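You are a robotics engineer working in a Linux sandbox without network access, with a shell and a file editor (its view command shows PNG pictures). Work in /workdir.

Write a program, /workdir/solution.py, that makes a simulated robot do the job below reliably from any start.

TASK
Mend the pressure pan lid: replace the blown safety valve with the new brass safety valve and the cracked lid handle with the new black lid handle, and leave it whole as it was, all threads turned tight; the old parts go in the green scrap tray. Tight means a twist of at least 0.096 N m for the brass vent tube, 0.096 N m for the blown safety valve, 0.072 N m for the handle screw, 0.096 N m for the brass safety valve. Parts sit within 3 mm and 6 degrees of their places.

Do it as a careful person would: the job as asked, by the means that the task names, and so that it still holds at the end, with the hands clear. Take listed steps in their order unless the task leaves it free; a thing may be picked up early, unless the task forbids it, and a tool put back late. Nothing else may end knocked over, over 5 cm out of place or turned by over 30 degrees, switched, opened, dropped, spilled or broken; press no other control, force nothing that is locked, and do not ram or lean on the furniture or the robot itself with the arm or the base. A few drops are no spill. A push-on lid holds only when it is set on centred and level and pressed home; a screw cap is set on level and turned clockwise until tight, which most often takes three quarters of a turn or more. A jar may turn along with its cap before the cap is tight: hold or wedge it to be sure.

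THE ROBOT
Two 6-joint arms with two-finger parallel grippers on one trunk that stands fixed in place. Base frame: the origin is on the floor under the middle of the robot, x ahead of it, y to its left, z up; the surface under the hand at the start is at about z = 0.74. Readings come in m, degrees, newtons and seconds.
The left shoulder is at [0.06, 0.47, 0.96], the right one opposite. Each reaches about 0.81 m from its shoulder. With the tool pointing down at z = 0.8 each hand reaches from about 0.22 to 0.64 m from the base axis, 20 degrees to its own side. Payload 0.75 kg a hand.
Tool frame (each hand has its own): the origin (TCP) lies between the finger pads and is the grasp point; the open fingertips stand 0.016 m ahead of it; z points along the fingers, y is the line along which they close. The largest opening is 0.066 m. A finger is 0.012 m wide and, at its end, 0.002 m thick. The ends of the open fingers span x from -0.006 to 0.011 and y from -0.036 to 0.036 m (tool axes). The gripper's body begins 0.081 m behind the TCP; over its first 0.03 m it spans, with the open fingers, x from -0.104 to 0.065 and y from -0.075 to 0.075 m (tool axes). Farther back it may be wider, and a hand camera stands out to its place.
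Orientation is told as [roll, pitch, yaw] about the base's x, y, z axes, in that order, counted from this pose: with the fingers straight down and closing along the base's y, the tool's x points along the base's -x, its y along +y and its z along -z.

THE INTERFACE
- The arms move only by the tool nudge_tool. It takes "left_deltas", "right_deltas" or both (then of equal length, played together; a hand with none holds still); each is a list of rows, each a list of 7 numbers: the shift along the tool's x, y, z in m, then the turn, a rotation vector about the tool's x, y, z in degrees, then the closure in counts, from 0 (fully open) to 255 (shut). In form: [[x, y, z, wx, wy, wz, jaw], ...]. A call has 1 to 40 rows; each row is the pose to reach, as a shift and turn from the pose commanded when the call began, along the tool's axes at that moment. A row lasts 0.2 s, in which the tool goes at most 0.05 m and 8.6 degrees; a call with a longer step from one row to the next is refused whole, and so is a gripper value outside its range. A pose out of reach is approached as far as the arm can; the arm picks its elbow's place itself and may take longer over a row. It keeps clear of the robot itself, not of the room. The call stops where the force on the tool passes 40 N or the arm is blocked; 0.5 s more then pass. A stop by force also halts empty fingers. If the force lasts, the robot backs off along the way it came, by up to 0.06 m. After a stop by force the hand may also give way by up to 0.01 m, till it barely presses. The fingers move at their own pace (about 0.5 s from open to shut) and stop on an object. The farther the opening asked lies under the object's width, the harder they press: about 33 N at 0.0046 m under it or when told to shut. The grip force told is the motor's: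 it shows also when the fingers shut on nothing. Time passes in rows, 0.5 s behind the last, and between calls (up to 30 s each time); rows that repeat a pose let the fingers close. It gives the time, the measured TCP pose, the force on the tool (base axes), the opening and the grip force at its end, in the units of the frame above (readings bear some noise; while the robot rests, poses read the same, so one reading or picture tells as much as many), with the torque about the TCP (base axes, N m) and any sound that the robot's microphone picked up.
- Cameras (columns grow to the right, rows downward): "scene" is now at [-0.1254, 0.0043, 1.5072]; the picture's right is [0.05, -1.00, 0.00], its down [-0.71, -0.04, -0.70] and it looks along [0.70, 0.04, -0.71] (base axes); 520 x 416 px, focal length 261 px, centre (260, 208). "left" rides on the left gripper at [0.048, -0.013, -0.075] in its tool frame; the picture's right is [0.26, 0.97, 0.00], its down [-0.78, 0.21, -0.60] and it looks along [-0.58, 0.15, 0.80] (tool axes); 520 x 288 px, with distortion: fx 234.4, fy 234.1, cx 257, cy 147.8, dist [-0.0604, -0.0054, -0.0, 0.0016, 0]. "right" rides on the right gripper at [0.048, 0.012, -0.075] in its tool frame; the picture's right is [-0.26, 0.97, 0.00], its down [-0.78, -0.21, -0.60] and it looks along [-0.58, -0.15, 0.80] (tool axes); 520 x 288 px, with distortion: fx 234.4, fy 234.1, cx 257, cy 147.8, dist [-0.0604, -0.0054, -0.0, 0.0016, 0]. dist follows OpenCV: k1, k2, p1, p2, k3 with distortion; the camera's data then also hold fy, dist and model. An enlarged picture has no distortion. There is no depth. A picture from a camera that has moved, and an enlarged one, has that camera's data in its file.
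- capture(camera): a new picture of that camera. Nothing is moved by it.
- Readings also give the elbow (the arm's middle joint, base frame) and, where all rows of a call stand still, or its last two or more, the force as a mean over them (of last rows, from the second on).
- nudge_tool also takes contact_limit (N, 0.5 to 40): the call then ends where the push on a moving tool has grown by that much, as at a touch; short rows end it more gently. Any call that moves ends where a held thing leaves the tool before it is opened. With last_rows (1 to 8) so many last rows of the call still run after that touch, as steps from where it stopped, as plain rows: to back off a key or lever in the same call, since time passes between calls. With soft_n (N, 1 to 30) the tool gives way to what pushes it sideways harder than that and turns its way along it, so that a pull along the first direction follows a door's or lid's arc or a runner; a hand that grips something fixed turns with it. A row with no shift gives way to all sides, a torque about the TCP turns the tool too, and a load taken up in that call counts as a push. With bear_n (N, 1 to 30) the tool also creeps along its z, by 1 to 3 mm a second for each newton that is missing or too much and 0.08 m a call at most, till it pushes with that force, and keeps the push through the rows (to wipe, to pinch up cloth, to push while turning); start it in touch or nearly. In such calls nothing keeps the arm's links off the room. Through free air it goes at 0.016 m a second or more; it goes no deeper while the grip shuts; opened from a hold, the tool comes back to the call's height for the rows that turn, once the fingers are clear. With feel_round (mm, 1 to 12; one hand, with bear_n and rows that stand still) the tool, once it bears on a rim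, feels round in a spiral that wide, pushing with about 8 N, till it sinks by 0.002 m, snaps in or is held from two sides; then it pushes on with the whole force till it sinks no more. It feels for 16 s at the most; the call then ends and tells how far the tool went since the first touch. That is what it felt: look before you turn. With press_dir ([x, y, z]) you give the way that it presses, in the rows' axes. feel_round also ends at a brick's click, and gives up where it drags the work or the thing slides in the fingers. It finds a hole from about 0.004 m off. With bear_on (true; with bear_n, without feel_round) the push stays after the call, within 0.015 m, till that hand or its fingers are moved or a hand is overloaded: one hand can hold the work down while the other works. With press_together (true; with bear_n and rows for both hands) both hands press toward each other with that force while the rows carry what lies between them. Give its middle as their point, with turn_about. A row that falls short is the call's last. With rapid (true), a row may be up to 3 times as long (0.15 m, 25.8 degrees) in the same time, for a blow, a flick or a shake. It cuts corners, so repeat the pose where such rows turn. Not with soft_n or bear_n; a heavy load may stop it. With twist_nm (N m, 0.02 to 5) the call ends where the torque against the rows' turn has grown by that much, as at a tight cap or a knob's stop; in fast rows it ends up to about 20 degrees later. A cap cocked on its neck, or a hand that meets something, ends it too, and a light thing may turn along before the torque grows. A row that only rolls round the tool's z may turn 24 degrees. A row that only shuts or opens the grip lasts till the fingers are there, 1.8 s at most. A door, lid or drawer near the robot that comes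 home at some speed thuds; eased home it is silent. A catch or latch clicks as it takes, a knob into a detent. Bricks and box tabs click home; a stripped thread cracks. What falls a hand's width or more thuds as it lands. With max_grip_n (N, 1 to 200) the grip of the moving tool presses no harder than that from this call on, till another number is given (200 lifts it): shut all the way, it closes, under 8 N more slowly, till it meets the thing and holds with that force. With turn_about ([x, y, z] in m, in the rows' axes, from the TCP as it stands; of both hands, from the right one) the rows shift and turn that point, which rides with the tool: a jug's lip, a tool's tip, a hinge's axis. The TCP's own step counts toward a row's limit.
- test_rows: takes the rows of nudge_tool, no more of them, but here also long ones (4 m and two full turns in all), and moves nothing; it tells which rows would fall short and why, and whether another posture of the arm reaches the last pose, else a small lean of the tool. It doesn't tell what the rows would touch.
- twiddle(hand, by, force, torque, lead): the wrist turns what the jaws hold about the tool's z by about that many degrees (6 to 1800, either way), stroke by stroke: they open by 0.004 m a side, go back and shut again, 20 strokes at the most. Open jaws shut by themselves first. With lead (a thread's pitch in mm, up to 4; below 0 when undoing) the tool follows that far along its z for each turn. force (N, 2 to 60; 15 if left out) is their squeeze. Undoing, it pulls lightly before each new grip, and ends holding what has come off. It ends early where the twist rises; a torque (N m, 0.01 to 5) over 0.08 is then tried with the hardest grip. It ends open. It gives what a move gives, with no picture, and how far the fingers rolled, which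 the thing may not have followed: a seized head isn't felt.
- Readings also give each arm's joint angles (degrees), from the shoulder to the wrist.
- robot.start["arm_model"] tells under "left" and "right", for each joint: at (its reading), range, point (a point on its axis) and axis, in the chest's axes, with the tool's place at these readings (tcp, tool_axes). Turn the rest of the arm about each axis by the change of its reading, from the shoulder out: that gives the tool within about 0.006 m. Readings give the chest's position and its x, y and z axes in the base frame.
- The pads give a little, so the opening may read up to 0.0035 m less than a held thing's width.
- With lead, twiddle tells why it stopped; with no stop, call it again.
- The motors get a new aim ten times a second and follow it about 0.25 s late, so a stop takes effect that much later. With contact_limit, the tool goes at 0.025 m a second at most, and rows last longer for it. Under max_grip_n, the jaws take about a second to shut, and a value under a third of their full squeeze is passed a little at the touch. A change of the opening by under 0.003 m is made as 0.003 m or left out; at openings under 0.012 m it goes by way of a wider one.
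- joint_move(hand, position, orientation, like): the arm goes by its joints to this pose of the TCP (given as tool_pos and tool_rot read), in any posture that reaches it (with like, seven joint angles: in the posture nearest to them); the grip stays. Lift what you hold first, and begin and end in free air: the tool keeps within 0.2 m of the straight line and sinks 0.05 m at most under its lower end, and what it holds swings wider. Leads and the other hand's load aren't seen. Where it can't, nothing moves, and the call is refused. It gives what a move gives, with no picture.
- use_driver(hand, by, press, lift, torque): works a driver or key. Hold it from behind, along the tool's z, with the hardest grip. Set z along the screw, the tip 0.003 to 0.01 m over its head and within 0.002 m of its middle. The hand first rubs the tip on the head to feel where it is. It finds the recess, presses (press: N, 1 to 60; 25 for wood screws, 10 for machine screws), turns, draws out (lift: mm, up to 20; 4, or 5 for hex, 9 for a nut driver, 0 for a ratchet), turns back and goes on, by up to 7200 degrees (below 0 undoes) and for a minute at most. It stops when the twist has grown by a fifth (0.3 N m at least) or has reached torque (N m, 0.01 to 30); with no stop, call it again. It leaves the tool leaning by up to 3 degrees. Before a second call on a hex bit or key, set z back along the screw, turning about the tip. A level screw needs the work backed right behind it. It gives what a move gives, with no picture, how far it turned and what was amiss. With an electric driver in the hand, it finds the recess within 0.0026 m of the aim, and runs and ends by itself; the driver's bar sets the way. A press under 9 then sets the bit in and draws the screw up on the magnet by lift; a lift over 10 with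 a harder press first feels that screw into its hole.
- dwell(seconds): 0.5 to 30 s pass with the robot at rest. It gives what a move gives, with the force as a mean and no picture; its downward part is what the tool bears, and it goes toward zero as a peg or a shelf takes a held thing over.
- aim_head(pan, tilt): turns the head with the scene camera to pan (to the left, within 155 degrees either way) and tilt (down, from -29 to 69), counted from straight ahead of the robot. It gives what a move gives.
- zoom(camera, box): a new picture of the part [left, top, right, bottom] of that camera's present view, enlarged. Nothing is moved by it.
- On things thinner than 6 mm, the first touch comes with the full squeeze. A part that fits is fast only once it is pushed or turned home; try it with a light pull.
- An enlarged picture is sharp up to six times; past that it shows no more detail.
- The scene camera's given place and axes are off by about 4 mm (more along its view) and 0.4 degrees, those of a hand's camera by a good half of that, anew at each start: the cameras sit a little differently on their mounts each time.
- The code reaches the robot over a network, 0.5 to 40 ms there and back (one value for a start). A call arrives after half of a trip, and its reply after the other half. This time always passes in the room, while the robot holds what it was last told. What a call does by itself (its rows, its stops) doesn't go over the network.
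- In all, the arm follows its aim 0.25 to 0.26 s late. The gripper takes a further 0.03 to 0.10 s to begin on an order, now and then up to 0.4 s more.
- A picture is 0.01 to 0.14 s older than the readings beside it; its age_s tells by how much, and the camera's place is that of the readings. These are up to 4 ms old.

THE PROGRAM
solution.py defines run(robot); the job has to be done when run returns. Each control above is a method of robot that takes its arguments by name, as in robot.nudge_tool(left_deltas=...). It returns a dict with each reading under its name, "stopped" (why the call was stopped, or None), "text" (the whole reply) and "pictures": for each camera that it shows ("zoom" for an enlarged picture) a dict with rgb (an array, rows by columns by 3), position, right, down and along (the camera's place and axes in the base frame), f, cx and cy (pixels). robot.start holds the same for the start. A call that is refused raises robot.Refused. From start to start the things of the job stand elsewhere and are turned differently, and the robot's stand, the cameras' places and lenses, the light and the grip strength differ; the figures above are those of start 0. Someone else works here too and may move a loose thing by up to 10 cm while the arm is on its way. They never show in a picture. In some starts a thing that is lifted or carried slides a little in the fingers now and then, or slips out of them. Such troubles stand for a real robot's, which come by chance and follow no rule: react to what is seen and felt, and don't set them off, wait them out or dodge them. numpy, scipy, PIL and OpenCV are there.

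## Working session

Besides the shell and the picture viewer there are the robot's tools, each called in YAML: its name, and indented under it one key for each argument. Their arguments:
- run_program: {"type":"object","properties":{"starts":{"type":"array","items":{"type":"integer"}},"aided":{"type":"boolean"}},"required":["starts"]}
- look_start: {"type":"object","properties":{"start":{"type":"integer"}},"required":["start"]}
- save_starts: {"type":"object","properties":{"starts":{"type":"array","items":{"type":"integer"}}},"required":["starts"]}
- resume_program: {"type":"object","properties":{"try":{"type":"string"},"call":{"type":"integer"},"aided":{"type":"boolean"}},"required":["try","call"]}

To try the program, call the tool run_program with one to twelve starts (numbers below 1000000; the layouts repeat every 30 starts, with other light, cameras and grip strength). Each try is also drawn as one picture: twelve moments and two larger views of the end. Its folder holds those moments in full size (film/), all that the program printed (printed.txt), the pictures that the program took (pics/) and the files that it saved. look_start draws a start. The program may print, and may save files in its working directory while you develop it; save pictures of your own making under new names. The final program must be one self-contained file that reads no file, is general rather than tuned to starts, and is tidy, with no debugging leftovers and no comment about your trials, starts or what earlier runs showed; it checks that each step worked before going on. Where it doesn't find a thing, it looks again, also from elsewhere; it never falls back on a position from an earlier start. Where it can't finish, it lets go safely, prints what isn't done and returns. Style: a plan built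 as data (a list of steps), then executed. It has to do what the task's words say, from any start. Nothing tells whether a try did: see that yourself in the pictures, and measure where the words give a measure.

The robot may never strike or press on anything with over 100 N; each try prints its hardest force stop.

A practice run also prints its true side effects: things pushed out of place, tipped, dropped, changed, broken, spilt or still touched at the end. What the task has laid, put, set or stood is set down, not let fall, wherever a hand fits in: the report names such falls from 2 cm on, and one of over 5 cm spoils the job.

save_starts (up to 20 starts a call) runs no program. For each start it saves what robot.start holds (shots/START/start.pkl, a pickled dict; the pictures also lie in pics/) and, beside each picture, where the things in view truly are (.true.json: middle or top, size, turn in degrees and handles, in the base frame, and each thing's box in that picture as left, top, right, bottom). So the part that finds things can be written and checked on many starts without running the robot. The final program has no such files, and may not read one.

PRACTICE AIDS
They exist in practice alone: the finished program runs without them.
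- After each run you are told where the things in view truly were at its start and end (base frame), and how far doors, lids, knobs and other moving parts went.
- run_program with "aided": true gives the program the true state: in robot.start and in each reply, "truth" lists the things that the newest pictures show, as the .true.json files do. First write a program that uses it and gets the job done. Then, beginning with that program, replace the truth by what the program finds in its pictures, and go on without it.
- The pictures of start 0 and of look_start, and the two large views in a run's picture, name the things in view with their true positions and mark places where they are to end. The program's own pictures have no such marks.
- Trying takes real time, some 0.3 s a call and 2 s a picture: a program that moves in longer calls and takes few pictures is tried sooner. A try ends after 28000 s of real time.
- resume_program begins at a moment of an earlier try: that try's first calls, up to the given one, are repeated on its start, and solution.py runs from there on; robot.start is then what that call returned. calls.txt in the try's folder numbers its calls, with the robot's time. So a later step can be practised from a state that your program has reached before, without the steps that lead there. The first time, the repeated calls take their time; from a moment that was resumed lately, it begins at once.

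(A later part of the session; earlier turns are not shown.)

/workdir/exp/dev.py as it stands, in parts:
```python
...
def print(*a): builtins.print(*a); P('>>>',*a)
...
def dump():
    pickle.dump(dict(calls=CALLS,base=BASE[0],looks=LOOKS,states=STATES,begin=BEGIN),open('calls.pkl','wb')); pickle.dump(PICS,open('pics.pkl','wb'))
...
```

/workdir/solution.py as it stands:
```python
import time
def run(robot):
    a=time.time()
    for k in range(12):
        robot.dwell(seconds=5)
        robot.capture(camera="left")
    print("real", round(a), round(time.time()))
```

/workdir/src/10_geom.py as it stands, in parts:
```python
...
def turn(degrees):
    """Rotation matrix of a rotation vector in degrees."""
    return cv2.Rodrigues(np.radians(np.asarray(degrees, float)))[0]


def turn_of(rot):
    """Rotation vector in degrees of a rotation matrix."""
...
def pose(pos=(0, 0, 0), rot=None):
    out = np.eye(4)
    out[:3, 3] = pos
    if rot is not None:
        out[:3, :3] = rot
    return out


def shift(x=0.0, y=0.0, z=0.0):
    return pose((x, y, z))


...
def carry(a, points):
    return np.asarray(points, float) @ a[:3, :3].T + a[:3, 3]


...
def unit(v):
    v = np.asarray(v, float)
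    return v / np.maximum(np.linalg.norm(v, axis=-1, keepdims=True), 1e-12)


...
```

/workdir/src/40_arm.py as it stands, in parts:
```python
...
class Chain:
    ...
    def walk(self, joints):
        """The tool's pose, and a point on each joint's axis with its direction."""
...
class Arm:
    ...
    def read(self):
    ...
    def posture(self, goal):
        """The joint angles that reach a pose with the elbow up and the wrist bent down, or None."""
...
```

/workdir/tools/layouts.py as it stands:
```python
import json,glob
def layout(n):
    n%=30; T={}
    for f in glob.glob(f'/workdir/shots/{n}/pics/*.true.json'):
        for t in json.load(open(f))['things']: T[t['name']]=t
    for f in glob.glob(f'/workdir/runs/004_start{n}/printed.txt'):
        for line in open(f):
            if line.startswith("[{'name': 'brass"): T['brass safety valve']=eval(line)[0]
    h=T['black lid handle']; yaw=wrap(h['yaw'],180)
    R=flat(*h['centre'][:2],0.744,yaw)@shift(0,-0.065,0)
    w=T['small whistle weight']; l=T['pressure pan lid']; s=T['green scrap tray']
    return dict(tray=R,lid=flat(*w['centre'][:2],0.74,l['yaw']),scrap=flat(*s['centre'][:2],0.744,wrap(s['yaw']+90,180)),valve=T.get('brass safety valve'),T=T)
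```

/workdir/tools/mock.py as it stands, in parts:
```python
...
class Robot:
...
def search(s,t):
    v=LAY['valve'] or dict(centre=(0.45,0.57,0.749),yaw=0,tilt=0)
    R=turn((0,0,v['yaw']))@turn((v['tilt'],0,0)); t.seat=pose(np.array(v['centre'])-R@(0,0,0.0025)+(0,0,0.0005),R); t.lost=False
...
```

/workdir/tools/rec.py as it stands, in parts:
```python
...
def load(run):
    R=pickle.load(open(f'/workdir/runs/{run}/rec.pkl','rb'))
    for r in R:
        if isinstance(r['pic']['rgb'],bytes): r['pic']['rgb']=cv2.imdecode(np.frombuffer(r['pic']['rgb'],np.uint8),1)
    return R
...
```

```bash
cd /workdir; sed -n 535,660p runs/030_start47/log.txt | cut -c1-210; ls runs/030_start47 runs/030_start47/film
```

```text
#661 STEP 10 stand the new valve in its hole t 1095.5 real 2039
#664    travel r 2 to [ 280.  -549.7 1064. ] miss [ 2.7 -2.2 -2.4 -0.1  0.6  0.1]
#665    travel l 4 to [257.3 329.8 809. ] miss [ 0.3 -1.4 -1.9 -0.5 -0.3 -0.4]
#667   refit l new valve 0.77 n289 w0 moved [ 2.2  0.1  0.1  0.7 -0.3  2.2] on None [260.8 332.6 749.1] y153 t90 TRUE 261 336 749 y-28 t90
#667  TAKE left new valve cost 11.5 lean 38 open 35 tip [4.9 2.8 6.2] q [ 63.  29. 132. -43.  52. -21.]
#668    travel l 1 to [258.1 327.  789.1] miss [ 2.4 -4.8 -0.1  3.4  1.2 -6.3]
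#670   refit l new valve 0.79 n366 w0 moved [-0.9  0.6 -0.  -0.4 -0.4 -1.9] on None [259.9 333.2 749.1] y151 t90 TRUE 261 336 749 y-28 t90
#675     settle 4 [-11.7   4.1 -24.5   4.5   2.3  -3.9]
#677   refit l new valve 0.78 n261 w0 moved [ 0.2 -0.1  0.   0.4  0.  -0.2] on None [260.2 333.1 749.1] y150 t90 TRUE 261 336 749 y-28 t90
#681     settle 4 [-15.    5.2 -23.8   4.8   2.7  -2.8]
#683   refit l new valve 0.79 n188 w0 moved [-0.2  0.   0.1  0.4 -0.1  0.6] on None [260.  333.1 749.2] y150 t91 TRUE 261 336 749 y-28 t90
#687     settle 4 [-16.4   6.6 -26.2   5.8   3.1  -2.5]
#689   refit l new valve 0.85 n149 w0 moved [-0.3 -0.1 -0.  -0.1  0.1  0.3] on None [259.6 333.  749.2] y151 t91 TRUE 261 336 749 y-28 t90
#694     line_up 5 [  0.3  -0.6 -52.6   3.8  -5.6  -0. ]
#695     plumb off 50.4 F [-0.9  1.5  1.9]
#702     line_up 7 [-18.3  30.7 -56.2  13.8   0.5   0.1]
#704     sink 2 left 35.3 xyz [268.3 306.3 778.8] F [-0.8 -0.5  3.9]
#705     grip l 0.0 0.0 25.8
#706     grip l 0.0347 35.0 0.0
#707     plumb off 10.4 F [ 1.9 -2.2 -5. ]
#707 >>> Setback in 'stand the new valve in its hole': the fingers missed the new valve
#708     bear 0 xyz [271.6 299.1 809.6] F [ 1.8 -3.2 -4.4]
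#709     grip l None 35.0 0.0
#710     plumb off 1.7 F [ 1.3 -2.9 -5. ]
#710 STEP 10 stand the new valve in its hole t 1163.1 real 2103
#711    travel l 1 to [258.3 330.3 809.1] miss [ 0.2  1.9 -1.8  0.4  0.3  0.2]
#713   refit l new valve 0.75 n338 w0 moved [ 0.4  0.2 -0.1 -0.5  0.6 -1.1] on None [260.1 333.2 749.1] y151 t90 TRUE 261 336 749 y-28 t90
#713  TAKE left new valve cost 11.4 lean 38 open 35 tip [4.9 2.8 6.2] q [ 63.  28. 133. -44.  51. -21.]
#714    travel l 1 to [257.2 327.7 789.1] miss [ 4.5 -5.1 -0.4  4.2  0.5 -8.3]
#716   refit l new valve 0.80 n370 w0 moved [-0.5  0.2  0.1  0.6 -0.8  1.7] on None [259.5 333.4 749.2] y151 t91 TRUE 261 336 749 y-28 t90
#721     settle 4 [ -6.5  -6.7 -27.5   5.1   1.7  -4.4]
#723   refit l new valve 0.74 n341 w0 moved [ 0.1  0.1 -0.  -0.2 -0.1 -1.4] on None [259.7 333.4 749.2] y150 t91 TRUE 261 336 749 y-28 t90
#727     settle 4 [ -9.7 -13.1 -29.9   5.    2.5  -4.9]
#729   refit l new valve 0.70 n312 w0 moved [ 0.4 -0.   0.   0.4 -0.1  1.7] on None [260.  333.4 749.2] y151 t91 TRUE 261 336 749 y-28 t90
#733     settle 4 [ -4.1 -27.2 -31.4   4.2   2.4  -4.2]
#735   refit l new valve 0.76 n350 w0 moved [ 0.1  0.4 -0.2 -1.4  0.8 -1.2] on None [260.2 333.8 749. ] y153 t89 TRUE 261 336 749 y-28 t90
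#737     line_up 2 [ -0.4  -0.6 -41.3  11.8  -1.2  -0.3]
#738     plumb off 38.6 F [ 0.1 -0.5  3.9]
#745     line_up 7 [-17.   26.6 -48.6  20.5   3.5  -0. ]
#747     sink 2 left 30.1 xyz [268.7 310.3 773.5] F [ 0.2 -0.2  3. ]
#748     grip l 0.0 0.0 25.8
#749     grip l 0.0347 35.0 0.1
#750     plumb off 9.9 F [ 1.4 -2.3 -4.8]
#750 >>> Setback in 'stand the new valve in its hole': the fingers missed the new valve
#751     bear 0 xyz [272.2 303.1 803.3] F [ 2.1 -3.  -3.9]
#752     grip l None 35.0 0.0
#753     plumb off 3.2 F [ 2.9 -1.5 -3.9]
#753 STEP 10 stand the new valve in its hole t 1220.2 real 2158
#754    travel l 1 to [258.8 331.1 809. ] miss [ 0.8  0.8 -0.4  0.   0.1  0.3]
#756   refit l new valve 0.77 n339 w0 moved [ 0.  -0.6  0.   0.1  0.3 -1. ] on None [260.2 333.1 749. ] y152 t89 TRUE 261 336 749 y-28 t90
#756  TAKE left new valve cost 11.4 lean 37 open 35 tip [4.9 2.8 6.2] q [ 63.  27. 133. -44.  50. -21.]
#757    travel l 1 to [257.2 327.6 789. ] miss [ 4.6 -5.6 -1.5  4.2  0.1 -7.6]
#759   refit l new valve 0.78 n365 w0 moved [-0.6  0.6  0.1  0.7 -0.7  2.1] on None [259.5 333.8 749.1] y152 t90 TRUE 261 336 749 y-28 t90
#764     settle 4 [ -6.3  -7.6 -26.7   4.7   1.7  -4.3]
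#766   refit l new valve 0.75 n340 w0 moved [ 0.1 -0.3 -0.  -0.2  0.1  0.5] on None [259.6 333.5 749.1] y153 t90 TRUE 261 336 749 y-28 t90
#770     settle 4 [ -5.1 -18.4 -28.6   4.    2.4  -4.2]
#772   refit l new valve 0.80 n328 w0 moved [ 0.  -0.1  0.   0.1  0.1  0.2] on None [259.6 333.4 749.1] y153 t90 TRUE 261 336 749 y-28 t90
#776     settle 4 [ -2.  -25.8 -29.6   3.6   2.3  -4.4]
#778   refit l new valve 0.78 n346 w0 moved [ 0.5  0.7 -0.   0.  -0.  -1.1] on None [260.1 334.1 749.1] y152 t90 TRUE 261 336 749 y-28 t90
#781     line_up 3 [ -0.2  -0.  -41.7  12.9  -1.8   0.1]
#782     plumb off 36.5 F [-1.3  0.5  2.7]
#789     line_up 7 [-17.4  27.3 -47.   21.7   3.3   0. ]
#791     sink 2 left 29.0 xyz [268.1 310.5 772.4] F [-1.5 -0.3  3.1]
#792     grip l 0.0 0.0 25.9
#793     grip l 0.0347 35.0 0.0
#794     plumb off 11.1 F [ 3.1 -3.3 -3.6]
#794 >>> Setback in 'stand the new valve in its hole': the fingers missed the new valve
#795     bear 0 xyz [272.4 303.5 803.7] F [ 1.8 -2.2 -4.5]
#796     grip l None 35.0 0.1
#797     plumb off 2.6 F [ 2.6 -4.  -2.8]
#797 STEP 10 stand the new valve in its hole t 1277.8 real 2219
#798    travel l 1 to [258.8 331.4 809.1] miss [ 0.9  0.7 -1.4  0.  -0.2  0.1]
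#800   refit l new valve 0.76 n339 w0 moved [-0.4 -0.7 -0.1 -0.5  0.6 -1.5] on None [259.8 333.3 749. ] y152 t89 TRUE 261 336 749 y-28 t90
#800  TAKE left new valve cost 11.4 lean 37 open 35 tip [4.9 2.8 6.2] q [ 63.  27. 133. -44.  50. -21.]
#801    travel l 1 to [256.9 327.8 789. ] miss [ 3.3 -5.1 -1.3  4.   0.4 -7.7]
#803   refit l new valve 0.81 n363 w0 moved [-0.3  0.3 -0.   0.1 -0.5  0.8] on None [259.5 333.6 749. ] y152 t90 TRUE 261 336 749 y-28 t90
#808     settle 4 [-10.    0.6 -24.9   4.8   2.2  -3.7]
#810   refit l new valve 0.70 n317 w0 moved [ 0.1 -0.   0.   0.2  0.2 -0.1] on None [259.6 333.6 749. ] y152 t90 TRUE 261 336 749 y-28 t90
#814     settle 4 [-13.    0.4 -25.3   4.7   2.9  -2.9]
#816   refit l new valve 0.79 n268 w0 moved [-0.1  0.2  0.2  1.2 -0.8  0.9] on None [259.4 333.8 749.3] y150 t91 TRUE 261 336 749 y-28 t90
#820     settle 4 [-11.7  -4.8 -26.9   5.1   2.7  -3.3]
#822   refit l new valve 0.71 n305 w0 moved [ 0.1 -0.1 -0.  -0.2  0.5 -1.2] on None [259.7 333.7 749.3] y150 t91 TRUE 261 336 749 y-28 t90
#826     line_up 4 [  0.2   0.1 -44.8   7.5  -4.5  -0.3]
#827     plumb off 42.8 F [-0.8  1.8  1.4]
#830     line_up 3 [-18.1  28.6 -53.1  16.7   1.2  -0. ]
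#832     sink 2 left 32.4 xyz [266.8 313.4 775.9] F [-1.2  1.3  2.1]
#833     grip l 0.0 0.0 25.6
#834     grip l 0.0347 35.0 0.0
#835     plumb off 9.8 F [ 0.9 -2.  -4.8]
#835 >>> Setback in 'stand the new valve in its hole': the fingers missed the new valve
#836     bear 0 xyz [271.6 309.1 805.4] F [ 1.  -1.1 -4.8]
#837     grip l None 35.0 0.0
#838     plumb off 2.6 F [ 0.8 -2.3 -5.4]
#838 STEP 10 stand the new valve in its hole t 1333.5 real 2277
#839    travel l 1 to [258.3 331.  809.2] miss [-0.4  1.  -2.6  0.3  0.4  0.3]
#841   refit l new valve 0.78 n331 w0 moved [-0.  -0.2  0.1  0.8 -0.4  2.2] on None [259.5 333.6 749.4] y151 t92 TRUE 261 336 749 y-28 t90
#841  TAKE left new valve cost 11.7 lean 40 open 35 tip [4.9 2.8 6.2] q [ 63.  29. 131. -43.  54. -20.]
#842    travel l 1 to [256.9 328.1 789.4] miss [ 2.8 -4.6 -1.2  3.6  0.8 -6.5]
#844   refit l new valve 0.78 n363 w0 moved [-0.2  0.4 -0.1 -0.9 -0.1 -1.4] on None [259.4 333.9 749.2] y150 t91 TRUE 261 336 749 y-28 t90
#849     settle 4 [-12.1   4.3 -22.4   4.4   2.1  -3.7]
#851   refit l new valve 0.78 n265 w0 moved [-0.1 -0.3  0.   0.3  0.2 -0.1] on None [259.3 333.6 749.3] y150 t91 TRUE 261 336 749 y-28 t90
#855     settle 4 [-14.8   5.4 -22.4   4.9   2.5  -2.7]
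#857   refit l new valve 0.80 n199 w0 moved [-0.1 -0.   0.   0.1  0.   0. ] on None [259.2 333.5 749.3] y150 t91 TRUE 261 336 749 y-28 t90
#861     settle 4 [-16.3   5.4 -22.6   5.    2.6  -2.7]
#863   refit l new valve 0.83 n184 w0 moved [0.3 0.1 0.  0.  0.1 0.2] on None [259.5 333.7 749.3] y150 t91 TRUE 261 336 749 y-28 t90
#867     line_up 4 [ -0.2   0.1 -52.5   3.5  -5.9   0.1]
#868     plumb off 50.4 F [-0.7  1.9  2.4]
#871     line_up 3 [-17.9  29.4 -54.8  13.2   0.3  -0.1]
#873     sink 2 left 35.0 xyz [267.4 312.6 778.6] F [-2.1  2.4  2.8]
#874     grip l 0.0 0.0 25.7
#875     grip l 0.0347 35.0 0.0
#876     plumb off 9.7 F [ 1.1 -1.  -6.1]
#876 >>> Setback in 'stand the new valve in its hole': the fingers missed the new valve
#877     bear 0 xyz [271.3 308.4 808.4] F [ 1.4 -1.9 -5.1]
#878     grip l None 35.0 0.0
#879     plumb off 2.0 F [ 2.9 -4.  -4.9]
#879 STEP 10 stand the new valve in its hole t 1387.5 real 2332
#880    travel l 1 to [258.2 331.  809.2] miss [-0.3  0.7 -3.4  0.5  0.3  0.2]
#882   refit l new valve 0.79 n319 w0 moved [-0.  -0.1 -0.2 -1.1  0.7 -1.3] on None [259.5 333.6 749.1] y151 t90 TRUE 261 336 749 y-28 t90
#882  TAKE left new valve cost 11.4 lean 38 open 35 tip [4.9 2.8 6.2] q [ 63.  28. 133. -44.  51. -21.]
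#883    travel l 1 to [256.6 328.1 789.1] miss [ 3.6 -5.  -1.1  3.7  0.5 -7.8]
#885   refit l new valve 0.82 n367 w0 moved [ 0.1 -0.1  0.1  0.3 -0.7  0.8] on None [259.6 333.5 749.2] y151 t90 TRUE 261 336 749 y-28 t90
#890     settle 4 [ -9.2  -0.1 -25.3   4.8   2.   -3.9]
#892   refit l new valve 0.75 n323 w0 moved [-0.6  0.3  0.   0.3  0.4  0.9] on None [258.9 333.8 749.2] y152 t90 TRUE 261 336 749 y-28 t90
#896     settle 4 [-12.6  -0.6 -25.6   5.1   2.7  -3. ]
#898   refit l new valve 0.79 n334 w0 moved [ 0.3  0.2  0.1  0.6 -0.2  0.1] on None [259.2 334.  749.3] y151 t91 TRUE 261 336 749 y-28 t90
runs/030_start47:
calls.pkl
calls.txt
film
film.png
log.txt
pics
pics.pkl
printed.txt
solution.py

runs/030_start47/film:
00_0s.png
01_35s.png
02_74s.png
03_124s.png
04_198s.png
05_345s.png
06_492s.png
07_691s.png
08_855s.png
09_1062s.png
10_1240s.png
11_1454s.png
```

```bash
cd /workdir; cat > exp/zone.py <<'E'

def run(robot):
    import pickle
    job=Job(robot); a=job.left; out=[]
    rng=np.random.default_rng(0)
    def test(T):
        s=inv(a.told)@T; mid=inv(a.told)@shift(0,0,0.12)@T
        rows=[[float(x) for x in (*m[:3,3],*turn_of(m[:3,:3]),0)] for m in (mid,s)]
        return robot.test_rows(left_deltas=rows)
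    k=0
    while len(out)<260:
        x,y=rng.uniform(0.19,0.32),rng.uniform(0.0,0.62)
        lean=rng.choice([0,0,15,30,45]); 
        T=pose((x,y,0.745),turn(lean*unit(np.r_[rng.normal(size=2),0]))@turn((0,0,rng.uniform(-150,150)))@DOWNWARD)@shift(0,0,-0.016)
        if a.posture(T) is None or carry(T,BODY_POINTS)[:,0].min()>0.2: continue
        try: r=test(T)
        except robot.Refused as e: r={'text':'REFUSED '+str(e)}
        if len(out)<4: print({k:v for k,v in r.items() if k!='pictures'})
        out.append((T,r['text']))
    pickle.dump(out,open('zone.pkl','wb'))
E
cat src/*.py exp/zone.py > solution.py
```

```text
(no output)
```

run_program:
  starts: [17]

```text
start 17: the program ran to its end; ended at 11 s after 260 calls; force stops 0; side effects: none; picture: runs/034_start17/film.png
truly, at the start (base frame, m): pressure pan lid middle [0.413, 0.119, 0.76], turned -100.0 degrees; black lid handle middle [0.46, 0.471, 0.773], turned 0.0 degrees; steel hand guard middle [0.397, 0.032, 0.801], turned -100.0 degrees; small whistle weight middle [0.415, 0.131, 0.802], turned -100.0 degrees; brass safety valve middle [0.261, 0.336, 0.749], turned -28.0 degrees; handle screw middle [0.4, 0.046, 0.785], turned -100.0 degrees; handle screw middle [0.396, 0.022, 0.785], turned -100.0 degrees; cracked lid handle middle [0.39, -0.011, 0.769], turned -100.0 degrees; scrap tray top [0.478, -0.244, 0.744], turned -98.0 degrees; green scrap tray middle [0.478, -0.244, 0.755], turned -98.0 degrees; cross screwdriver middle [0.461, 0.344, 0.759], turned 0.0 degrees; repair tray middle [0.461, 0.406, 0.76], turned -90.0 degrees
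truly, at the end (base frame, m): pressure pan lid middle [0.413, 0.119, 0.76], turned -100.0 degrees; black lid handle middle [0.46, 0.471, 0.773], turned 0.0 degrees; steel hand guard middle [0.397, 0.032, 0.801], turned -100.0 degrees; small whistle weight middle [0.415, 0.131, 0.802], turned -100.0 degrees; brass safety valve middle [0.261, 0.336, 0.749], turned -28.0 degrees; handle screw middle [0.4, 0.046, 0.785], turned -100.0 degrees; handle screw middle [0.396, 0.022, 0.785], turned -100.0 degrees; cracked lid handle middle [0.39, -0.011, 0.769], turned -100.0 degrees; scrap tray top [0.478, -0.244, 0.744], turned -98.0 degrees; green scrap tray middle [0.478, -0.244, 0.755], turned -98.0 degrees; cross screwdriver middle [0.461, 0.344, 0.759], turned 0.0 degrees; repair tray middle [0.461, 0.406, 0.76], turned -90.0 degrees
{'stopped': None, 'text': 'every row is in reach', 'every row is in reach': ''}
{'stopped': None, 'text': "left hand would fall short: row 1, 2 (row 1: the arm would meet the robot's body; short by 0.047 m and 11.0 degrees; no clear posture reaches the last pose from here)", 'left hand would fall short': "row 1, 2 (row 1: the arm would meet the robot's body; short by 0.047 m and 11.0 degrees; no clear posture reaches the last pose from here)"}
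{'stopped': None, 'text': 'every row is in reach', 'every row is in reach': ''}
{'stopped': None, 'text': 'every row is in reach', 'every row is in reach': ''}
```

```bash
cd /workdir; cat > /tmp/w/z1.py <<'E'
import sys
sys.argv=['x']
exec(open('/workdir/tools/mock.py').read())
import re,collections
D=pickle.load(open('/workdir/runs/034_start17/zone.pkl','rb'))
r=Robot(17); j=Job(r); a=j.left
rows=[]
for T,t in D:
    body=carry(T,BODY_POINTS); low=body[body[:,2]<0.93]; k=low[:,0].argmin()
    m=re.search(r'row ([\d, ]+) \(row \d: ([^;]*); short by ([\d.]+) m and ([\d.]+)',t)
    q=a.posture(T); pts=a.chain.walk(q)[1]
    rows.append((round(T[1,3],2),round(T[0,3],3),lean(T),low[k].round(3),pts[4].round(3),q.round(),m.groups() if m else '' ))
print(collections.Counter(r[-1][:2] if r[-1] else '' for r in rows))
for r in sorted(rows,key=lambda r:r[0]):
    if r[-1] or r[3][0]<0.135: print(*r)
E
timeout 200 python3 /tmp/w/z1.py 2>&1 | cut -c1-170 | head -150
```

```text
Counter({'': 147, ('2', "the arm would meet the robot's body"): 84, ('1, 2', 'joint 6 at its end (1 is at the shoulder)'): 16, ('1, 2', "the arm would meet the robot's bo
0.0 0.242 15 [0.13 0.01 0.87] [0.23 0.05 0.95] [ 68.  38.  96.   2.  31. 127.] ('2', "the arm would meet the robot's body", '0.03', '0.0')
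0.02 0.252 0 [0.12 0.01 0.83] [0.25 0.02 0.96] [ 67.  43.  84.  -0.  53. -72.] 
0.02 0.239 0 [0.14 0.06 0.83] [0.24 0.02 0.96] [68. 42. 86.  0. 52.  1.] ('2', "the arm would meet the robot's body", '0.023', '0.0')
0.03 0.265 0 [0.13 0.02 0.83] [0.27 0.03 0.96] [  65.   43.   84.   -0.   53. -149.] ('1, 2', 'joint 6 at its end (1 is at the shoulder)', '0.05', '32.0')
0.04 0.223 15 [0.1  0.04 0.85] [0.24 0.09 0.95] [ 65.  34. 103.  19.  33. -85.] ('2', "the arm would meet the robot's body", '0.046', '0.0')
0.04 0.24 0 [0.13 0.04 0.83] [0.24 0.04 0.96] [ 67.  40.  89.   0.  51. 115.] 
0.05 0.223 0 [ 0.14 -0.06  0.83] [0.22 0.04 0.96] [ 69.  38.  94.  -0.  48. -24.] ('2', "the arm would meet the robot's body", '0.052', '0.0')
0.06 0.22 30 [0.14 0.1  0.85] [0.28 0.15 0.93] [ 56.  34. 111.  54.  35.  63.] ('2', "the arm would meet the robot's body", '0.033', '0.0')
0.07 0.31 30 [0.17 0.04 0.82] [0.22 0.11 0.93] [  66.   34.  110.  -59.   23. -167.] ('2', 'joint 6 at its end (1 is at the shoulder)', '0.061', '0.0')
0.08 0.212 15 [0.13 0.   0.87] [0.24 0.12 0.95] [ 62.  31. 110.  24.  34. -57.] ('2', "the arm would meet the robot's body", '0.077', '0.0')
0.08 0.218 0 [0.11 0.08 0.83] [0.22 0.08 0.96] [ 68.  33. 104.   0.  43.  20.] ('2', "the arm would meet the robot's body", '0.058', '0.0')
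0.09 0.203 15 [0.1  0.19 0.83] [0.23 0.14 0.95] [ 63.  28. 115.  25.  30. 148.] ('2', "the arm would meet the robot's body", '0.079', '0.0')
0.09 0.211 15 [0.1  0.13 0.87] [0.21 0.15 0.95] [ 65.  27. 119.  17.  21.  -1.] ('2', "the arm would meet the robot's body", '0.072', '0.0')
0.1 0.279 0 [0.14 0.08 0.83] [0.28 0.1  0.96] [  60.   35.  100.   -0.   45. -151.] ('1, 2', 'joint 6 at its end (1 is at the shoulder)', '0.041', '31.0')
0.1 0.236 0 [0.13 0.07 0.83] [0.24 0.1  0.96] [ 65.  32. 106.   0.  42. 127.] ('2', "the arm would meet the robot's body", '0.029', '0.0')
0.1 0.257 0 [0.12 0.08 0.83] [0.26 0.1  0.96] [ 62.  33. 104.  -0.  43. -74.] 
0.11 0.194 0 [0.11 0.01 0.83] [0.19 0.11 0.96] [ 69.  28. 113.  -0.  39. -23.] ('2', "the arm would meet the robot's body", '0.087', '0.0')
0.11 0.213 0 [0.12 0.06 0.83] [0.21 0.11 0.96] [ 67.  29. 111.   0.  39.  47.] ('2', "the arm would meet the robot's body", '0.031', '0.0')
0.12 0.232 0 [0.13 0.15 0.83] [0.23 0.12 0.96] [ 64.  30. 110.   0.  40.  95.] 
0.12 0.194 0 [0.1  0.17 0.83] [0.19 0.12 0.96] [ 69.  27. 116.   0.  37.  -4.] ('2', "the arm would meet the robot's body", '0.087', '0.0')
0.13 0.303 30 [0.16 0.22 0.79] [0.21 0.17 0.93] [  63.   29.  123.  -76.   19. -118.] ('1, 2', 'joint 6 at its end (1 is at the shoulder)', '0.02', '12.0')
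0.13 0.238 0 [0.1  0.12 0.83] [0.24 0.13 0.96] [  62.   29.  113.   -0.   39. -149.] ('1, 2', 'joint 6 at its end (1 is at the shoulder)', '0.044', '32.0')
0.13 0.194 0 [0.08 0.06 0.83] [0.19 0.13 0.96] [ 69.  27. 117.  -0.  37. -44.] ('2', "the arm would meet the robot's body", '0.086', '0.0')
0.14 0.243 30 [0.12 0.03 0.82] [0.24 0.04 0.93] [ 67.  43.  91. -12.  74. -41.] ('2', "the arm would meet the robot's body", '0.006', '0.0')
0.15 0.2 0 [0.07 0.19 0.83] [0.2  0.15 0.96] [  66.   24.  122.   -0.   34. -167.] ('1, 2', 'joint 6 at its end (1 is at the shoulder)', '0.026', '15.0')
0.16 0.204 0 [0.07 0.2  0.83] [0.2  0.16 0.96] [  65.   24.  123.   -0.   34. -167.] ('1, 2', 'joint 6 at its end (1 is at the shoulder)', '0.025', '16.0')
0.17 0.219 0 [0.12 0.15 0.83] [0.22 0.17 0.96] [ 62.  23. 124.   0.  33.  27.] ('2', "the arm would meet the robot's body", '0.045', '0.0')
0.17 0.226 45 [0.12 0.13 0.86] [0.28 0.04 0.9 ] [  63.   50.   85.   -4.   90. -160.] ('1, 2', 'joint 6 at its end (1 is at the shoulder)', '0.037', '24.0')
0.17 0.229 15 [0.1  0.16 0.85] [0.24 0.22 0.95] [  54.   21.  130.   32.   21. -105.] ('2', "the arm would meet the robot's body", '0.041', '0.0')
0.17 0.227 15 [0.11 0.23 0.85] [0.19 0.21 0.95] [ 63.  20. 133. -15.  12.   6.] ('2', "the arm would meet the robot's body", '0.064', '0.0')
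0.18 0.196 0 [0.11 0.12 0.83] [0.2  0.18 0.96] [ 65.  21. 128.   0.  31.  53.] ('2', "the arm would meet the robot's body", '0.065', '0.0')
0.19 0.274 30 [0.11 0.15 0.81] [0.18 0.22 0.93] [ 64.  23. 137. -99.  20.  38.] ('2', "the arm would meet the robot's body", '0.045', '0.0')
0.19 0.202 0 [0.1  0.18 0.83] [0.2  0.19 0.96] [ 63.  21. 129.   0.  30.  21.] ('2', "the arm would meet the robot's body", '0.089', '0.0')
0.19 0.249 0 [0.11 0.17 0.83] [0.25 0.19 0.96] [ 56.  24. 123.  -0.  33. -81.] 
0.2 0.307 15 [0.15 0.17 0.84] [0.27 0.17 0.95] [  56.   28.  117.  -24.   39. -136.] ('1, 2', 'joint 6 at its end (1 is at the shoulder)', '0.043', '34.0')
0.2 0.214 15 [0.09 0.2  0.86] [0.25 0.16 0.95] [  59.   27.  117.    2.   50. -165.] ('1, 2', 'joint 6 at its end (1 is at the shoulder)', '0.032', '20.0')
0.21 0.254 45 [0.12 0.1  0.79] [0.24 0.07 0.9 ] [ 65.  44.  97. -21.  80. -45.] ('2', "the arm would meet the robot's body", '0.056', '0.0')
0.22 0.244 0 [0.11 0.21 0.83] [0.24 0.22 0.96] [ 54.  21. 129.  -0.  30. -89.] 
0.22 0.274 15 [0.12 0.18 0.84] [0.22 0.2  0.95] [ 58.  22. 129. -32.  28. -45.] 
0.22 0.252 30 [0.1  0.21 0.81] [0.16 0.25 0.93] [  66.   20.  145. -103.   23. -132.] ('2', 'joint 6 at its end (1 is at the shoulder)', '0.09', '0.0')
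0.22 0.244 15 [0.11 0.14 0.84] [0.19 0.21 0.95] [ 63.  20. 134. -35.  25. -15.] ('2', "the arm would meet the robot's body", '0.046', '0.0')
0.23 0.225 0 [0.13 0.18 0.83] [0.23 0.23 0.96] [ 55.  18. 134.   0.  28.  34.] 
0.23 0.251 0 [0.12 0.2  0.83] [0.25 0.23 0.96] [ 52.  20. 130.  -0.  30. -83.] 
0.23 0.247 0 [0.11 0.22 0.83] [0.25 0.23 0.96] [ 52.  20. 131.  -0.  29. -88.] 
0.24 0.213 0 [0.11 0.25 0.83] [0.21 0.24 0.96] [ 56.  17. 137.   0.  26. 100.] ('2', "the arm would meet the robot's body", '0.071', '0.0')
0.24 0.214 0 [0.13 0.34 0.83] [0.21 0.24 0.96] [ 57.  17. 136.   0.  27. 150.] ('2', "the arm would meet the robot's body", '0.074', '0.0')
0.26 0.214 15 [0.08 0.32 0.87] [0.18 0.22 0.95] [  63.   18.  137.  -24.   34. -165.] ('1, 2', 'joint 6 at its end (1 is at the shoulder)', '0.012', '6.0')
0.26 0.201 15 [0.08 0.32 0.85] [0.15 0.26 0.95] [ 67.  14. 147. -47.  19.  30.] ('2', "the arm would meet the robot's body", '0.099', '0.0')
0.27 0.192 0 [0.06 0.22 0.83] [0.19 0.27 0.96] [ 57.  14. 144.  -0.  23. -68.] ('2', "the arm would meet the robot's body", '0.086', '0.0')
0.27 0.203 45 [0.18 0.23 0.88] [0.34 0.23 0.9 ] [ 41.  37. 115.  19.  71. -14.] ('2', "the arm would meet the robot's body", '0.078', '0.0')
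0.28 0.201 0 [0.12 0.36 0.83] [0.2  0.28 0.96] [ 53.  12. 146.   0.  21.  58.] ('2', "the arm would meet the robot's body", '0.034', '0.0')
0.29 0.278 15 [0.13 0.24 0.84] [0.23 0.3  0.95] [ 45.  15. 145. -45.  10. -34.] 
0.29 0.201 0 [0.07 0.29 0.83] [0.2  0.29 0.96] [  52.   12.  147.   -0.   21. -164.] ('1, 2', 'joint 6 at its end (1 is at the shoulder)', '0.034', '19.0')
0.3 0.191 0 [0.09 0.27 0.83] [0.19 0.3  0.96] [ 53.  11. 150.   0.  20. 116.] ('2', "the arm would meet the robot's body", '0.092', '0.0')
0.31 0.205 0 [0.12 0.37 0.83] [0.2  0.31 0.96] [ 47.  11. 150.   0.  19.  62.] ('2', "the arm would meet the robot's body", '0.045', '0.0')
0.31 0.233 15 [0.13 0.21 0.82] [0.25 0.26 0.95] [ 47.  19. 136.  -8.  40. -52.] ('2', "the arm would meet the robot's body", '0.024', '0.0')
0.31 0.224 0 [0.13 0.4  0.83] [0.22 0.3  0.96] [ 45.  12. 146.   0.  21. 143.] ('2', "the arm would meet the robot's body", '0.052', '0.0')
0.31 0.199 0 [0.1  0.28 0.83] [0.2  0.31 0.96] [ 48.  10. 151.   0.  19. 115.] ('2', "the arm would meet the robot's body", '0.091', '0.0')
0.32 0.239 0 [0.14 0.36 0.83] [0.24 0.32 0.96] [ 41.  13. 145.  -0.  22. -34.] ('2', "the arm would meet the robot's body", '0.021', '0.0')
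0.33 0.22 0 [0.13 0.28 0.83] [0.22 0.33 0.96] [ 41.  10. 150.   0.  19.  24.] ('2', "the arm would meet the robot's body", '0.005', '0.0')
0.33 0.224 0 [0.12 0.34 0.83] [0.22 0.33 0.96] [ 41.  11. 149.  -0.  20. -17.] ('2', "the arm would meet the robot's body", '0.057', '0.0')
0.34 0.195 0 [0.09 0.26 0.83] [0.2  0.34 0.96] [ 43.   8. 156.  -0.  16. -62.] ('2', "the arm would meet the robot's body", '0.088', '0.0')
0.35 0.237 0 [0.13 0.35 0.83] [0.24 0.35 0.96] [ 33.  10. 151.  -0.  19. -15.] ('2', "the arm would meet the robot's body", '0.027', '0.0')
0.35 0.315 30 [0.17 0.35 0.87] [0.28 0.25 0.93] [  44.   26.  129.  -39.   46. -167.] ('2', 'joint 6 at its end (1 is at the shoulder)', '0.113', '2.0')
0.35 0.212 15 [0.09 0.27 0.85] [0.2  0.3  0.95] [ 49.  13. 149. -23.  30. -47.] ('2', "the arm would meet the robot's body", '0.075', '0.0')
0.35 0.236 0 [0.15 0.3  0.83] [0.24 0.35 0.96] [ 34.  10. 150.   0.  19. 114.] ('2', "the arm would meet the robot's body", '0.026', '0.0')
0.35 0.254 15 [0.11 0.41 0.85] [0.2  0.33 0.95] [  43.   11.  153.  -57.   16. -148.] ('2', 'joint 6 at its end (1 is at the shoulder)', '0.07', '0.0')
0.37 0.209 15 [0.1  0.37 0.88] [0.2  0.42 0.95] [ 19.   8. 162.  76.  14.   9.] ('2', "the arm would meet the robot's body", '0.094', '0.0')
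0.37 0.198 15 [0.07 0.27 0.84] [0.16 0.34 0.95] [ 53.   9. 160. -53.  19.   1.] ('2', "the arm would meet the robot's body", '0.094', '0.0')
0.37 0.228 0 [0.13 0.4  0.83] [0.23 0.37 0.96] [ 32.   9. 153.  -0.  18. -35.] ('2', "the arm would meet the robot's body", '0.05', '0.0')
0.38 0.234 0 [0.15 0.44 0.83] [0.23 0.38 0.96] [ 27.   9. 154.  -0.  17. -56.] ('2', "the arm would meet the robot's body", '0.037', '0.0')
0.38 0.26 15 [0.11 0.36 0.86] [0.24 0.33 0.95] [  38.   13.  148.  -36.   26. -148.] ('1, 2', 'joint 6 at its end (1 is at the shoulder)', '0.028', '14.0')
0.38 0.245 30 [0.14 0.39 0.88] [0.23 0.48 0.93] [  -3.   17.  158.   86.   30. -106.] ('2', "the arm would meet the robot's body", '0.013', '0.0')
0.39 0.216 0 [0.13 0.29 0.83] [0.22 0.39 0.96] [ 26.   7. 158.  -0.  15. -67.] ('2', "the arm would meet the robot's body", '0.074', '0.0')
0.39 0.229 0 [0.16 0.31 0.83] [0.23 0.39 0.96] [ 25.   8. 155.   0.  17.  24.] ('2', "the arm would meet the robot's body", '0.004', '0.0')
0.39 0.211 0 [0.12 0.35 0.83] [0.21 0.39 0.96] [ 27.   7. 159.   0.  15. 101.] ('2', "the arm would meet the robot's body", '0.089', '0.0')
0.4 0.213 0 [0.08 0.41 0.83] [0.21 0.4  0.96] [  24.    6.  159.   -0.   14. -124.] ('2', "the arm would meet the robot's body", '0.08', '0.0')
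0.41 0.277 30 [0.15 0.4  0.89] [0.26 0.51 0.93] [-11.  18. 152.  74.  31. 168.] ('2', 'joint 6 at its end (1 is at the shoulder)', '0.032', '0.0')
0.41 0.261 0 [0.12 0.42 0.83] [0.26 0.41 0.96] [  17.   10.  151.   -0.   19. -132.] 
0.41 0.22 0 [0.11 0.4  0.83] [0.22 0.41 0.96] [ 20.   7. 159.  -0.  15. -23.] ('2', "the arm would meet the robot's body", '0.057', '0.0')
0.42 0.245 0 [0.11 0.42 0.83] [0.24 0.42 0.96] [  15.    9.  154.   -0.   17. -130.] 
0.42 0.2 0 [0.12 0.49 0.83] [0.2  0.42 0.96] [ 19.   5. 163.  -0.  12. -68.] ('1, 2', "the arm would meet the robot's body", '0.004', '1.0')
0.42 0.208 0 [0.07 0.41 0.83] [0.21 0.42 0.96] [  20.    6.  161.   -0.   13. -121.] ('2', "the arm would meet the robot's body", '0.099', '0.0')
0.42 0.24 30 [0.17 0.28 0.78] [0.26 0.32 0.93] [ 37.  21. 142. -29.  44. -27.] ('2', "the arm would meet the robot's body", '0.011', '0.0')
0.43 0.201 0 [0.1  0.42 0.83] [0.2  0.43 0.96] [ 15.   5. 163.  -0.  12. -26.] ('2', "the arm would meet the robot's body", '0.093', '0.0')
0.44 0.201 0 [0.12 0.37 0.83] [0.2  0.44 0.96] [ 12.   4. 164.   0.  12. 101.] ('1, 2', "the arm would meet the robot's body", '0.005', '1.0')
0.45 0.197 30 [0.12 0.51 0.85] [0.27 0.52 0.93] [-14.  18. 150.  25.  40.  -4.] ('2', "the arm would meet the robot's body", '0.114', '0.0')
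0.45 0.221 0 [0.13 0.4  0.83] [0.22 0.45 0.96] [  6.   6. 160.   0.  14.  82.] ('2', "the arm would meet the robot's body", '0.086', '0.0')
0.45 0.218 0 [0.11 0.47 0.83] [0.22 0.45 0.96] [  7.   6. 161.   0.  14.  47.] ('2', "the arm would meet the robot's body", '0.082', '0.0')
0.47 0.226 0 [0.13 0.42 0.83] [0.23 0.47 0.96] [  0.   6. 160.  -0.  14. -21.] ('2', "the arm would meet the robot's body", '0.044', '0.0')
0.47 0.242 15 [0.13 0.51 0.86] [0.27 0.43 0.95] [ 10.  13. 150. -21.  30. 151.] 
0.48 0.273 45 [0.13 0.58 0.78] [0.23 0.61 0.9 ] [-40.  28. 147.  64.  47.  23.] ('2', "the arm would meet the robot's body", '0.062', '0.0')
0.48 0.237 30 [0.11 0.49 0.85] [0.18 0.4  0.93] [  30.   16.  165. -100.   30.  149.] ('2', "the arm would meet the robot's body", '0.079', '0.0')
0.49 0.197 15 [0.05 0.44 0.85] [0.15 0.52 0.95] [-26.   5. 171. 108.  14. 109.] ('1, 2', "the arm would meet the robot's body", '0.027', '8.0')
0.5 0.22 0 [0.13 0.44 0.83] [0.22 0.5  0.96] [-10.   6. 160.  -0.  14. -27.] ('2', "the arm would meet the robot's body", '0.059', '0.0')
0.5 0.26 45 [0.14 0.52 0.86] [0.2  0.63 0.9 ] [ -49.   28.  148.   62.   47. -116.] ('2', "the arm would meet the robot's body", '0.038', '0.0')
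0.5 0.196 0 [0.09 0.5  0.83] [0.2  0.5  0.96] [-13.   4. 165.   0.  11.  36.] ('1, 2', "the arm would meet the robot's body", '0.018', '2.0')
0.5 0.249 0 [0.11 0.49 0.83] [0.25 0.5  0.96] [  -8.    9.  155.   -0.   17. -151.] ('2', "the arm would meet the robot's body", '0.039', '0.0')
0.5 0.275 45 [0.16 0.5  0.86] [0.2  0.38 0.9 ] [ 33.  28. 157. -93.  45.  32.] ('2', "the arm would meet the robot's body", '0.049', '0.0')
0.5 0.208 0 [0.12 0.56 0.83] [0.21 0.5  0.96] [-12.   5. 162.   0.  13.   3.] ('2', "the arm would meet the robot's body", '0.063', '0.0')
0.5 0.261 30 [0.13 0.52 0.85] [0.22 0.58 0.93] [ -36.   18.  153.   66.   33. -136.] 
0.51 0.251 0 [0.13 0.57 0.83] [0.25 0.51 0.96] [-12.   9. 154.   0.  17. 105.] 
0.51 0.192 0 [0.11 0.57 0.83] [0.19 0.51 0.96] [ -15.    4.  165.   -0.   11. -102.] ('1, 2', "the arm would meet the robot's body", '0.031', '7.0')
0.52 0.221 45 [0.09 0.55 0.88] [0.2  0.66 0.9 ] [-54.  29. 143.  40.  51. 157.] ('1, 2', 'joint 6 at its end (1 is at the shoulder)', '0.026', '7.0')
0.52 0.208 45 [0.14 0.41 0.85] [0.32 0.43 0.9 ] [  8.  30. 138. -23.  56. -87.] ('2', "the arm would meet the robot's body", '0.067', '0.0')
0.52 0.189 30 [0.03 0.48 0.82] [0.1  0.57 0.93] [-68.  17. 171. 101.  31.  75.] ('1, 2', "the arm would meet the robot's body", '0.081', '22.0')
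0.52 0.275 30 [0.13 0.57 0.85] [0.26 0.61 0.93] [-36.  21. 143.  45.  40.  67.] ('2', "the arm would meet the robot's body", '0.027', '0.0')
0.53 0.203 0 [0.11 0.43 0.83] [0.2  0.53 0.96] [ -24.    6.  161.   -0.   13. -122.] ('2', "the arm would meet the robot's body", '0.117', '0.0')
0.54 0.188 15 [0.06 0.64 0.84] [0.16 0.58 0.95] [-47.   8. 163.  47.  20.  16.] ('1, 2', "the arm would meet the robot's body", '0.047', '11.0')
0.54 0.215 15 [0.09 0.54 0.85] [0.23 0.49 0.95] [ -8.  10. 157. -42.  22. 170.] ('2', "the arm would meet the robot's body", '0.093', '0.0')
0.54 0.218 15 [0.11 0.61 0.84] [0.25 0.58 0.95] [-29.  13. 149.   9.  33.  83.] ('2', "the arm would meet the robot's body", '0.054', '0.0')
0.54 0.204 15 [0.14 0.46 0.84] [0.25 0.51 0.95] [-13.  11. 154. -24.  27.   4.] ('2', "the arm would meet the robot's body", '0.036', '0.0')
0.55 0.211 0 [0.12 0.6  0.83] [0.21 0.55 0.96] [-27.   7. 159.  -0.  15. -10.] ('2', "the arm would meet the robot's body", '0.058', '0.0')
0.55 0.214 0 [0.11 0.53 0.83] [0.21 0.55 0.96] [-27.   7. 158.   0.  15.  34.] ('2', "the arm would meet the robot's body", '0.079', '0.0')
0.55 0.215 0 [0.08 0.55 0.83] [0.21 0.56 0.96] [-29.   7. 157.   0.  15. 116.] ('2', "the arm would meet the robot's body", '0.08', '0.0')
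0.57 0.219 15 [0.14 0.53 0.85] [0.24 0.62 0.95] [-40.  14. 146.  13.  34.  32.] ('2', "the arm would meet the robot's body", '0.062', '0.0')
0.58 0.216 0 [0.09 0.62 0.83] [0.22 0.58 0.96] [-36.   9. 154.   0.  17.  92.] ('2', "the arm would meet the robot's body", '0.069', '0.0')
0.58 0.313 30 [0.15 0.56 0.83] [0.24 0.65 0.93] [-44.  21. 142.  64.  34. 133.] ('1, 2', 'joint 6 at its end (1 is at the shoulder)', '0.037', '10.0')
0.58 0.302 45 [0.19 0.58 0.89] [0.28 0.45 0.9 ] [   7.   28.  147.  -87.   45. -169.] ('2', 'joint 6 at its end (1 is at the shoulder)', '0.045', '0.0')
0.58 0.192 0 [0.09 0.54 0.83] [0.19 0.58 0.96] [-39.   7. 159.   0.  15.  29.] ('2', "the arm would meet the robot's body", '0.095', '0.0')
0.59 0.247 0 [0.11 0.61 0.83] [0.25 0.59 0.96] [-33.  12. 148.   0.  20. 101.] 
0.59 0.308 45 [0.15 0.53 0.82] [0.27 0.45 0.9 ] [   5.   28.  149.  -98.   44. -122.] ('1, 2', 'joint 6 at its end (1 is at the shoulder)', '0.046', '14.0')
0.6 0.209 0 [0.13 0.53 0.83] [0.21 0.6  0.96] [-42.   9. 153.  -0.  18. -48.] ('2', "the arm would meet the robot's body", '0.006', '0.0')
0.6 0.227 15 [0.12 0.55 0.86] [0.21 0.55 0.95] [-29.   9. 158. -83.  10. 118.] ('2', "the arm would meet the robot's body", '0.061', '0.0')
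0.6 0.202 0 [0.11 0.66 0.83] [0.2  0.6  0.96] [-43.   9. 154.  -0.  17. -24.] ('2', "the arm would meet the robot's body", '0.006', '0.0')
0.6 0.196 15 [0.12 0.63 0.86] [0.24 0.58 0.95] [-31.  13. 150. -25.  29. -79.] ('2', "the arm would meet the robot's body", '0.089', '0.0')
0.61 0.244 45 [0.1  0.67 0.76] [0.12 0.68 0.9 ] [-74.  28. 147.  72.  46. 147.] ('1, 2', 'joint 6 at its end (1 is at the shoulder)', '0.013', '2.0')
0.61 0.259 30 [0.14 0.69 0.82] [0.21 0.7  0.93] [ -57.   23.  138.   42.   42. -163.] ('2', "the arm would meet the robot's body", '0.009', '0.0')
0.61 0.201 0 [0.1  0.58 0.83] [0.2  0.61 0.96] [-45.   9. 153.   0.  18.  19.] ('2', "the arm would meet the robot's body", '0.034', '0.0')
0.61 0.215 0 [0.11 0.59 0.83] [0.21 0.61 0.96] [-42.  10. 151.  -0.  19. -81.] ('2', "the arm would meet the robot's body", '0.062', '0.0')
```

```bash
cd /workdir; cat > /tmp/w/z2.py <<'E'
import sys
sys.argv=['x']
exec(open('/workdir/tools/mock.py').read())
import re
from scipy.optimize import differential_evolution
D=pickle.load(open('/workdir/runs/034_start17/zone.pkl','rb'))
D=[(T,'robot' in t) for T,t in D if 'joint 6' not in t and ('row 1' not in t or 'robot' in t)]
Ts=np.array([T for T,_ in D]); hit=np.array([h for _,h in D]); print(len(D),hit.sum())
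def val(p):
    P=np.reshape(p,(-1,4)); c=np.vstack([P[:,:3],P[:,:3]*(1,-1,1)]); r=np.r_[P[:,3],P[:,3]]
    return (Ts[:,0,:3]@c.T+Ts[:,0,3:4]-r).min(1)
def loss(p):
    v=(val(p[1:])-p[0])/0.004; s=np.where(hit,v,-v)
    return (np.minimum(np.logaddexp(0,s),5)*np.where(hit,2,1)).sum()
for K in (2,3):
    r=differential_evolution(loss,[(0.05,0.16)]+[(-.13,.13),(0,.1),(-.22,0.02),(0,0.0001)]*K,seed=1,maxiter=250,popsize=12,tol=1e-4)
    v=val(r.x[1:])-r.x[0]; print(K,round(r.fun,1),r.x[0].round(3),(r.x[1:].reshape(-1,4)*1e3).round().tolist(),'hits passed',np.sort(v[hit&(v>0)]*1e3).round(),'free refused',np.sort(v[~hit&(v<0)]*1e3).round())
E
timeout 200 python3 /tmp/w/z2.py 2>&1 | cut -c1-300
```

```text
238 91
2 90.9 0.16 [[59.0, 66.0, -92.0, 0.0], [-35.0, 84.0, -116.0, 0.0]] hits passed [ 0.  1.  3.  6.  8.  9. 26. 41. 42.] free refused [-14. -14. -11. -10. -10.  -9.  -8.  -8.  -7.  -5.  -5.  -2.]
3 66.5 0.16 [[-55.0, 71.0, -220.0, 0.0], [78.0, 0.0, -131.0, 0.0], [18.0, 84.0, -10.0, 0.0]] hits passed [2. 2. 2. 7. 9.] free refused [-28. -28. -22. -10.  -8.  -8.  -7.  -5.  -5.  -5.  -2.  -2.  -2.  -2.  -1.  -0.  -0.]
```

```bash
cd /workdir; cat >> /tmp/w/z2.py <<'E'
E
python3 - <<'E'
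s=open('/tmp/w/z2.py').read().split('def val')[0]
s+='''
for z in (-0.03,-0.06,-0.09,-0.12):
  for cx in (0,0.01,0.02):
    v=np.array([carry(T,(cx,0,z))[0] for T in Ts])
    print(z,cx,[(th,int((hit&(v>th)).sum()),int((~hit&(v<=th)).sum())) for th in (0.235,0.245,0.255,0.265)])
v=np.array([min(carry(T,(0,0,0))[0],carry(T,(0.01,0,-0.09))[0]) for T in Ts])
print([(th,int((hit&(v>th)).sum()),int((~hit&(v<=th)).sum())) for th in (0.225,0.235,0.245,0.255,0.265)])
print(np.sort(v[hit])[-14:].round(3).tolist())
'''
open('/tmp/w/z3.py','w').write(s)
E
timeout 200 python3 /tmp/w/z3.py 2>&1 | cut -c1-300
```

```text
238 91
-0.03 0 [(0.235, 19, 8), (0.245, 8, 26), (0.255, 4, 45), (0.265, 2, 71)]
-0.03 0.01 [(0.235, 15, 15), (0.245, 8, 28), (0.255, 6, 50), (0.265, 3, 74)]
-0.03 0.02 [(0.235, 14, 18), (0.245, 8, 39), (0.255, 6, 53), (0.265, 3, 73)]
-0.06 0 [(0.235, 21, 5), (0.245, 7, 19), (0.255, 2, 37), (0.265, 1, 66)]
-0.06 0.01 [(0.235, 16, 10), (0.245, 9, 21), (0.255, 4, 42), (0.265, 1, 70)]
-0.06 0.02 [(0.235, 16, 15), (0.245, 10, 28), (0.255, 5, 50), (0.265, 2, 68)]
-0.09 0 [(0.235, 18, 4), (0.245, 8, 16), (0.255, 3, 32), (0.265, 1, 58)]
-0.09 0.01 [(0.235, 17, 10), (0.245, 8, 18), (0.255, 5, 37), (0.265, 1, 68)]
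-0.09 0.02 [(0.235, 15, 13), (0.245, 10, 25), (0.255, 5, 42), (0.265, 2, 65)]
-0.12 0 [(0.235, 19, 5), (0.245, 9, 16), (0.255, 3, 32), (0.265, 2, 53)]
-0.12 0.01 [(0.235, 15, 9), (0.245, 10, 19), (0.255, 4, 33), (0.265, 3, 60)]
-0.12 0.02 [(0.235, 14, 14), (0.245, 12, 23), (0.255, 6, 39), (0.265, 3, 62)]
[(0.225, 20, 10), (0.235, 10, 21), (0.245, 4, 38), (0.255, 2, 62), (0.265, 1, 84)]
[0.232, 0.233, 0.233, 0.235, 0.235, 0.236, 0.237, 0.24, 0.242, 0.243, 0.249, 0.253, 0.258, 0.275]
```

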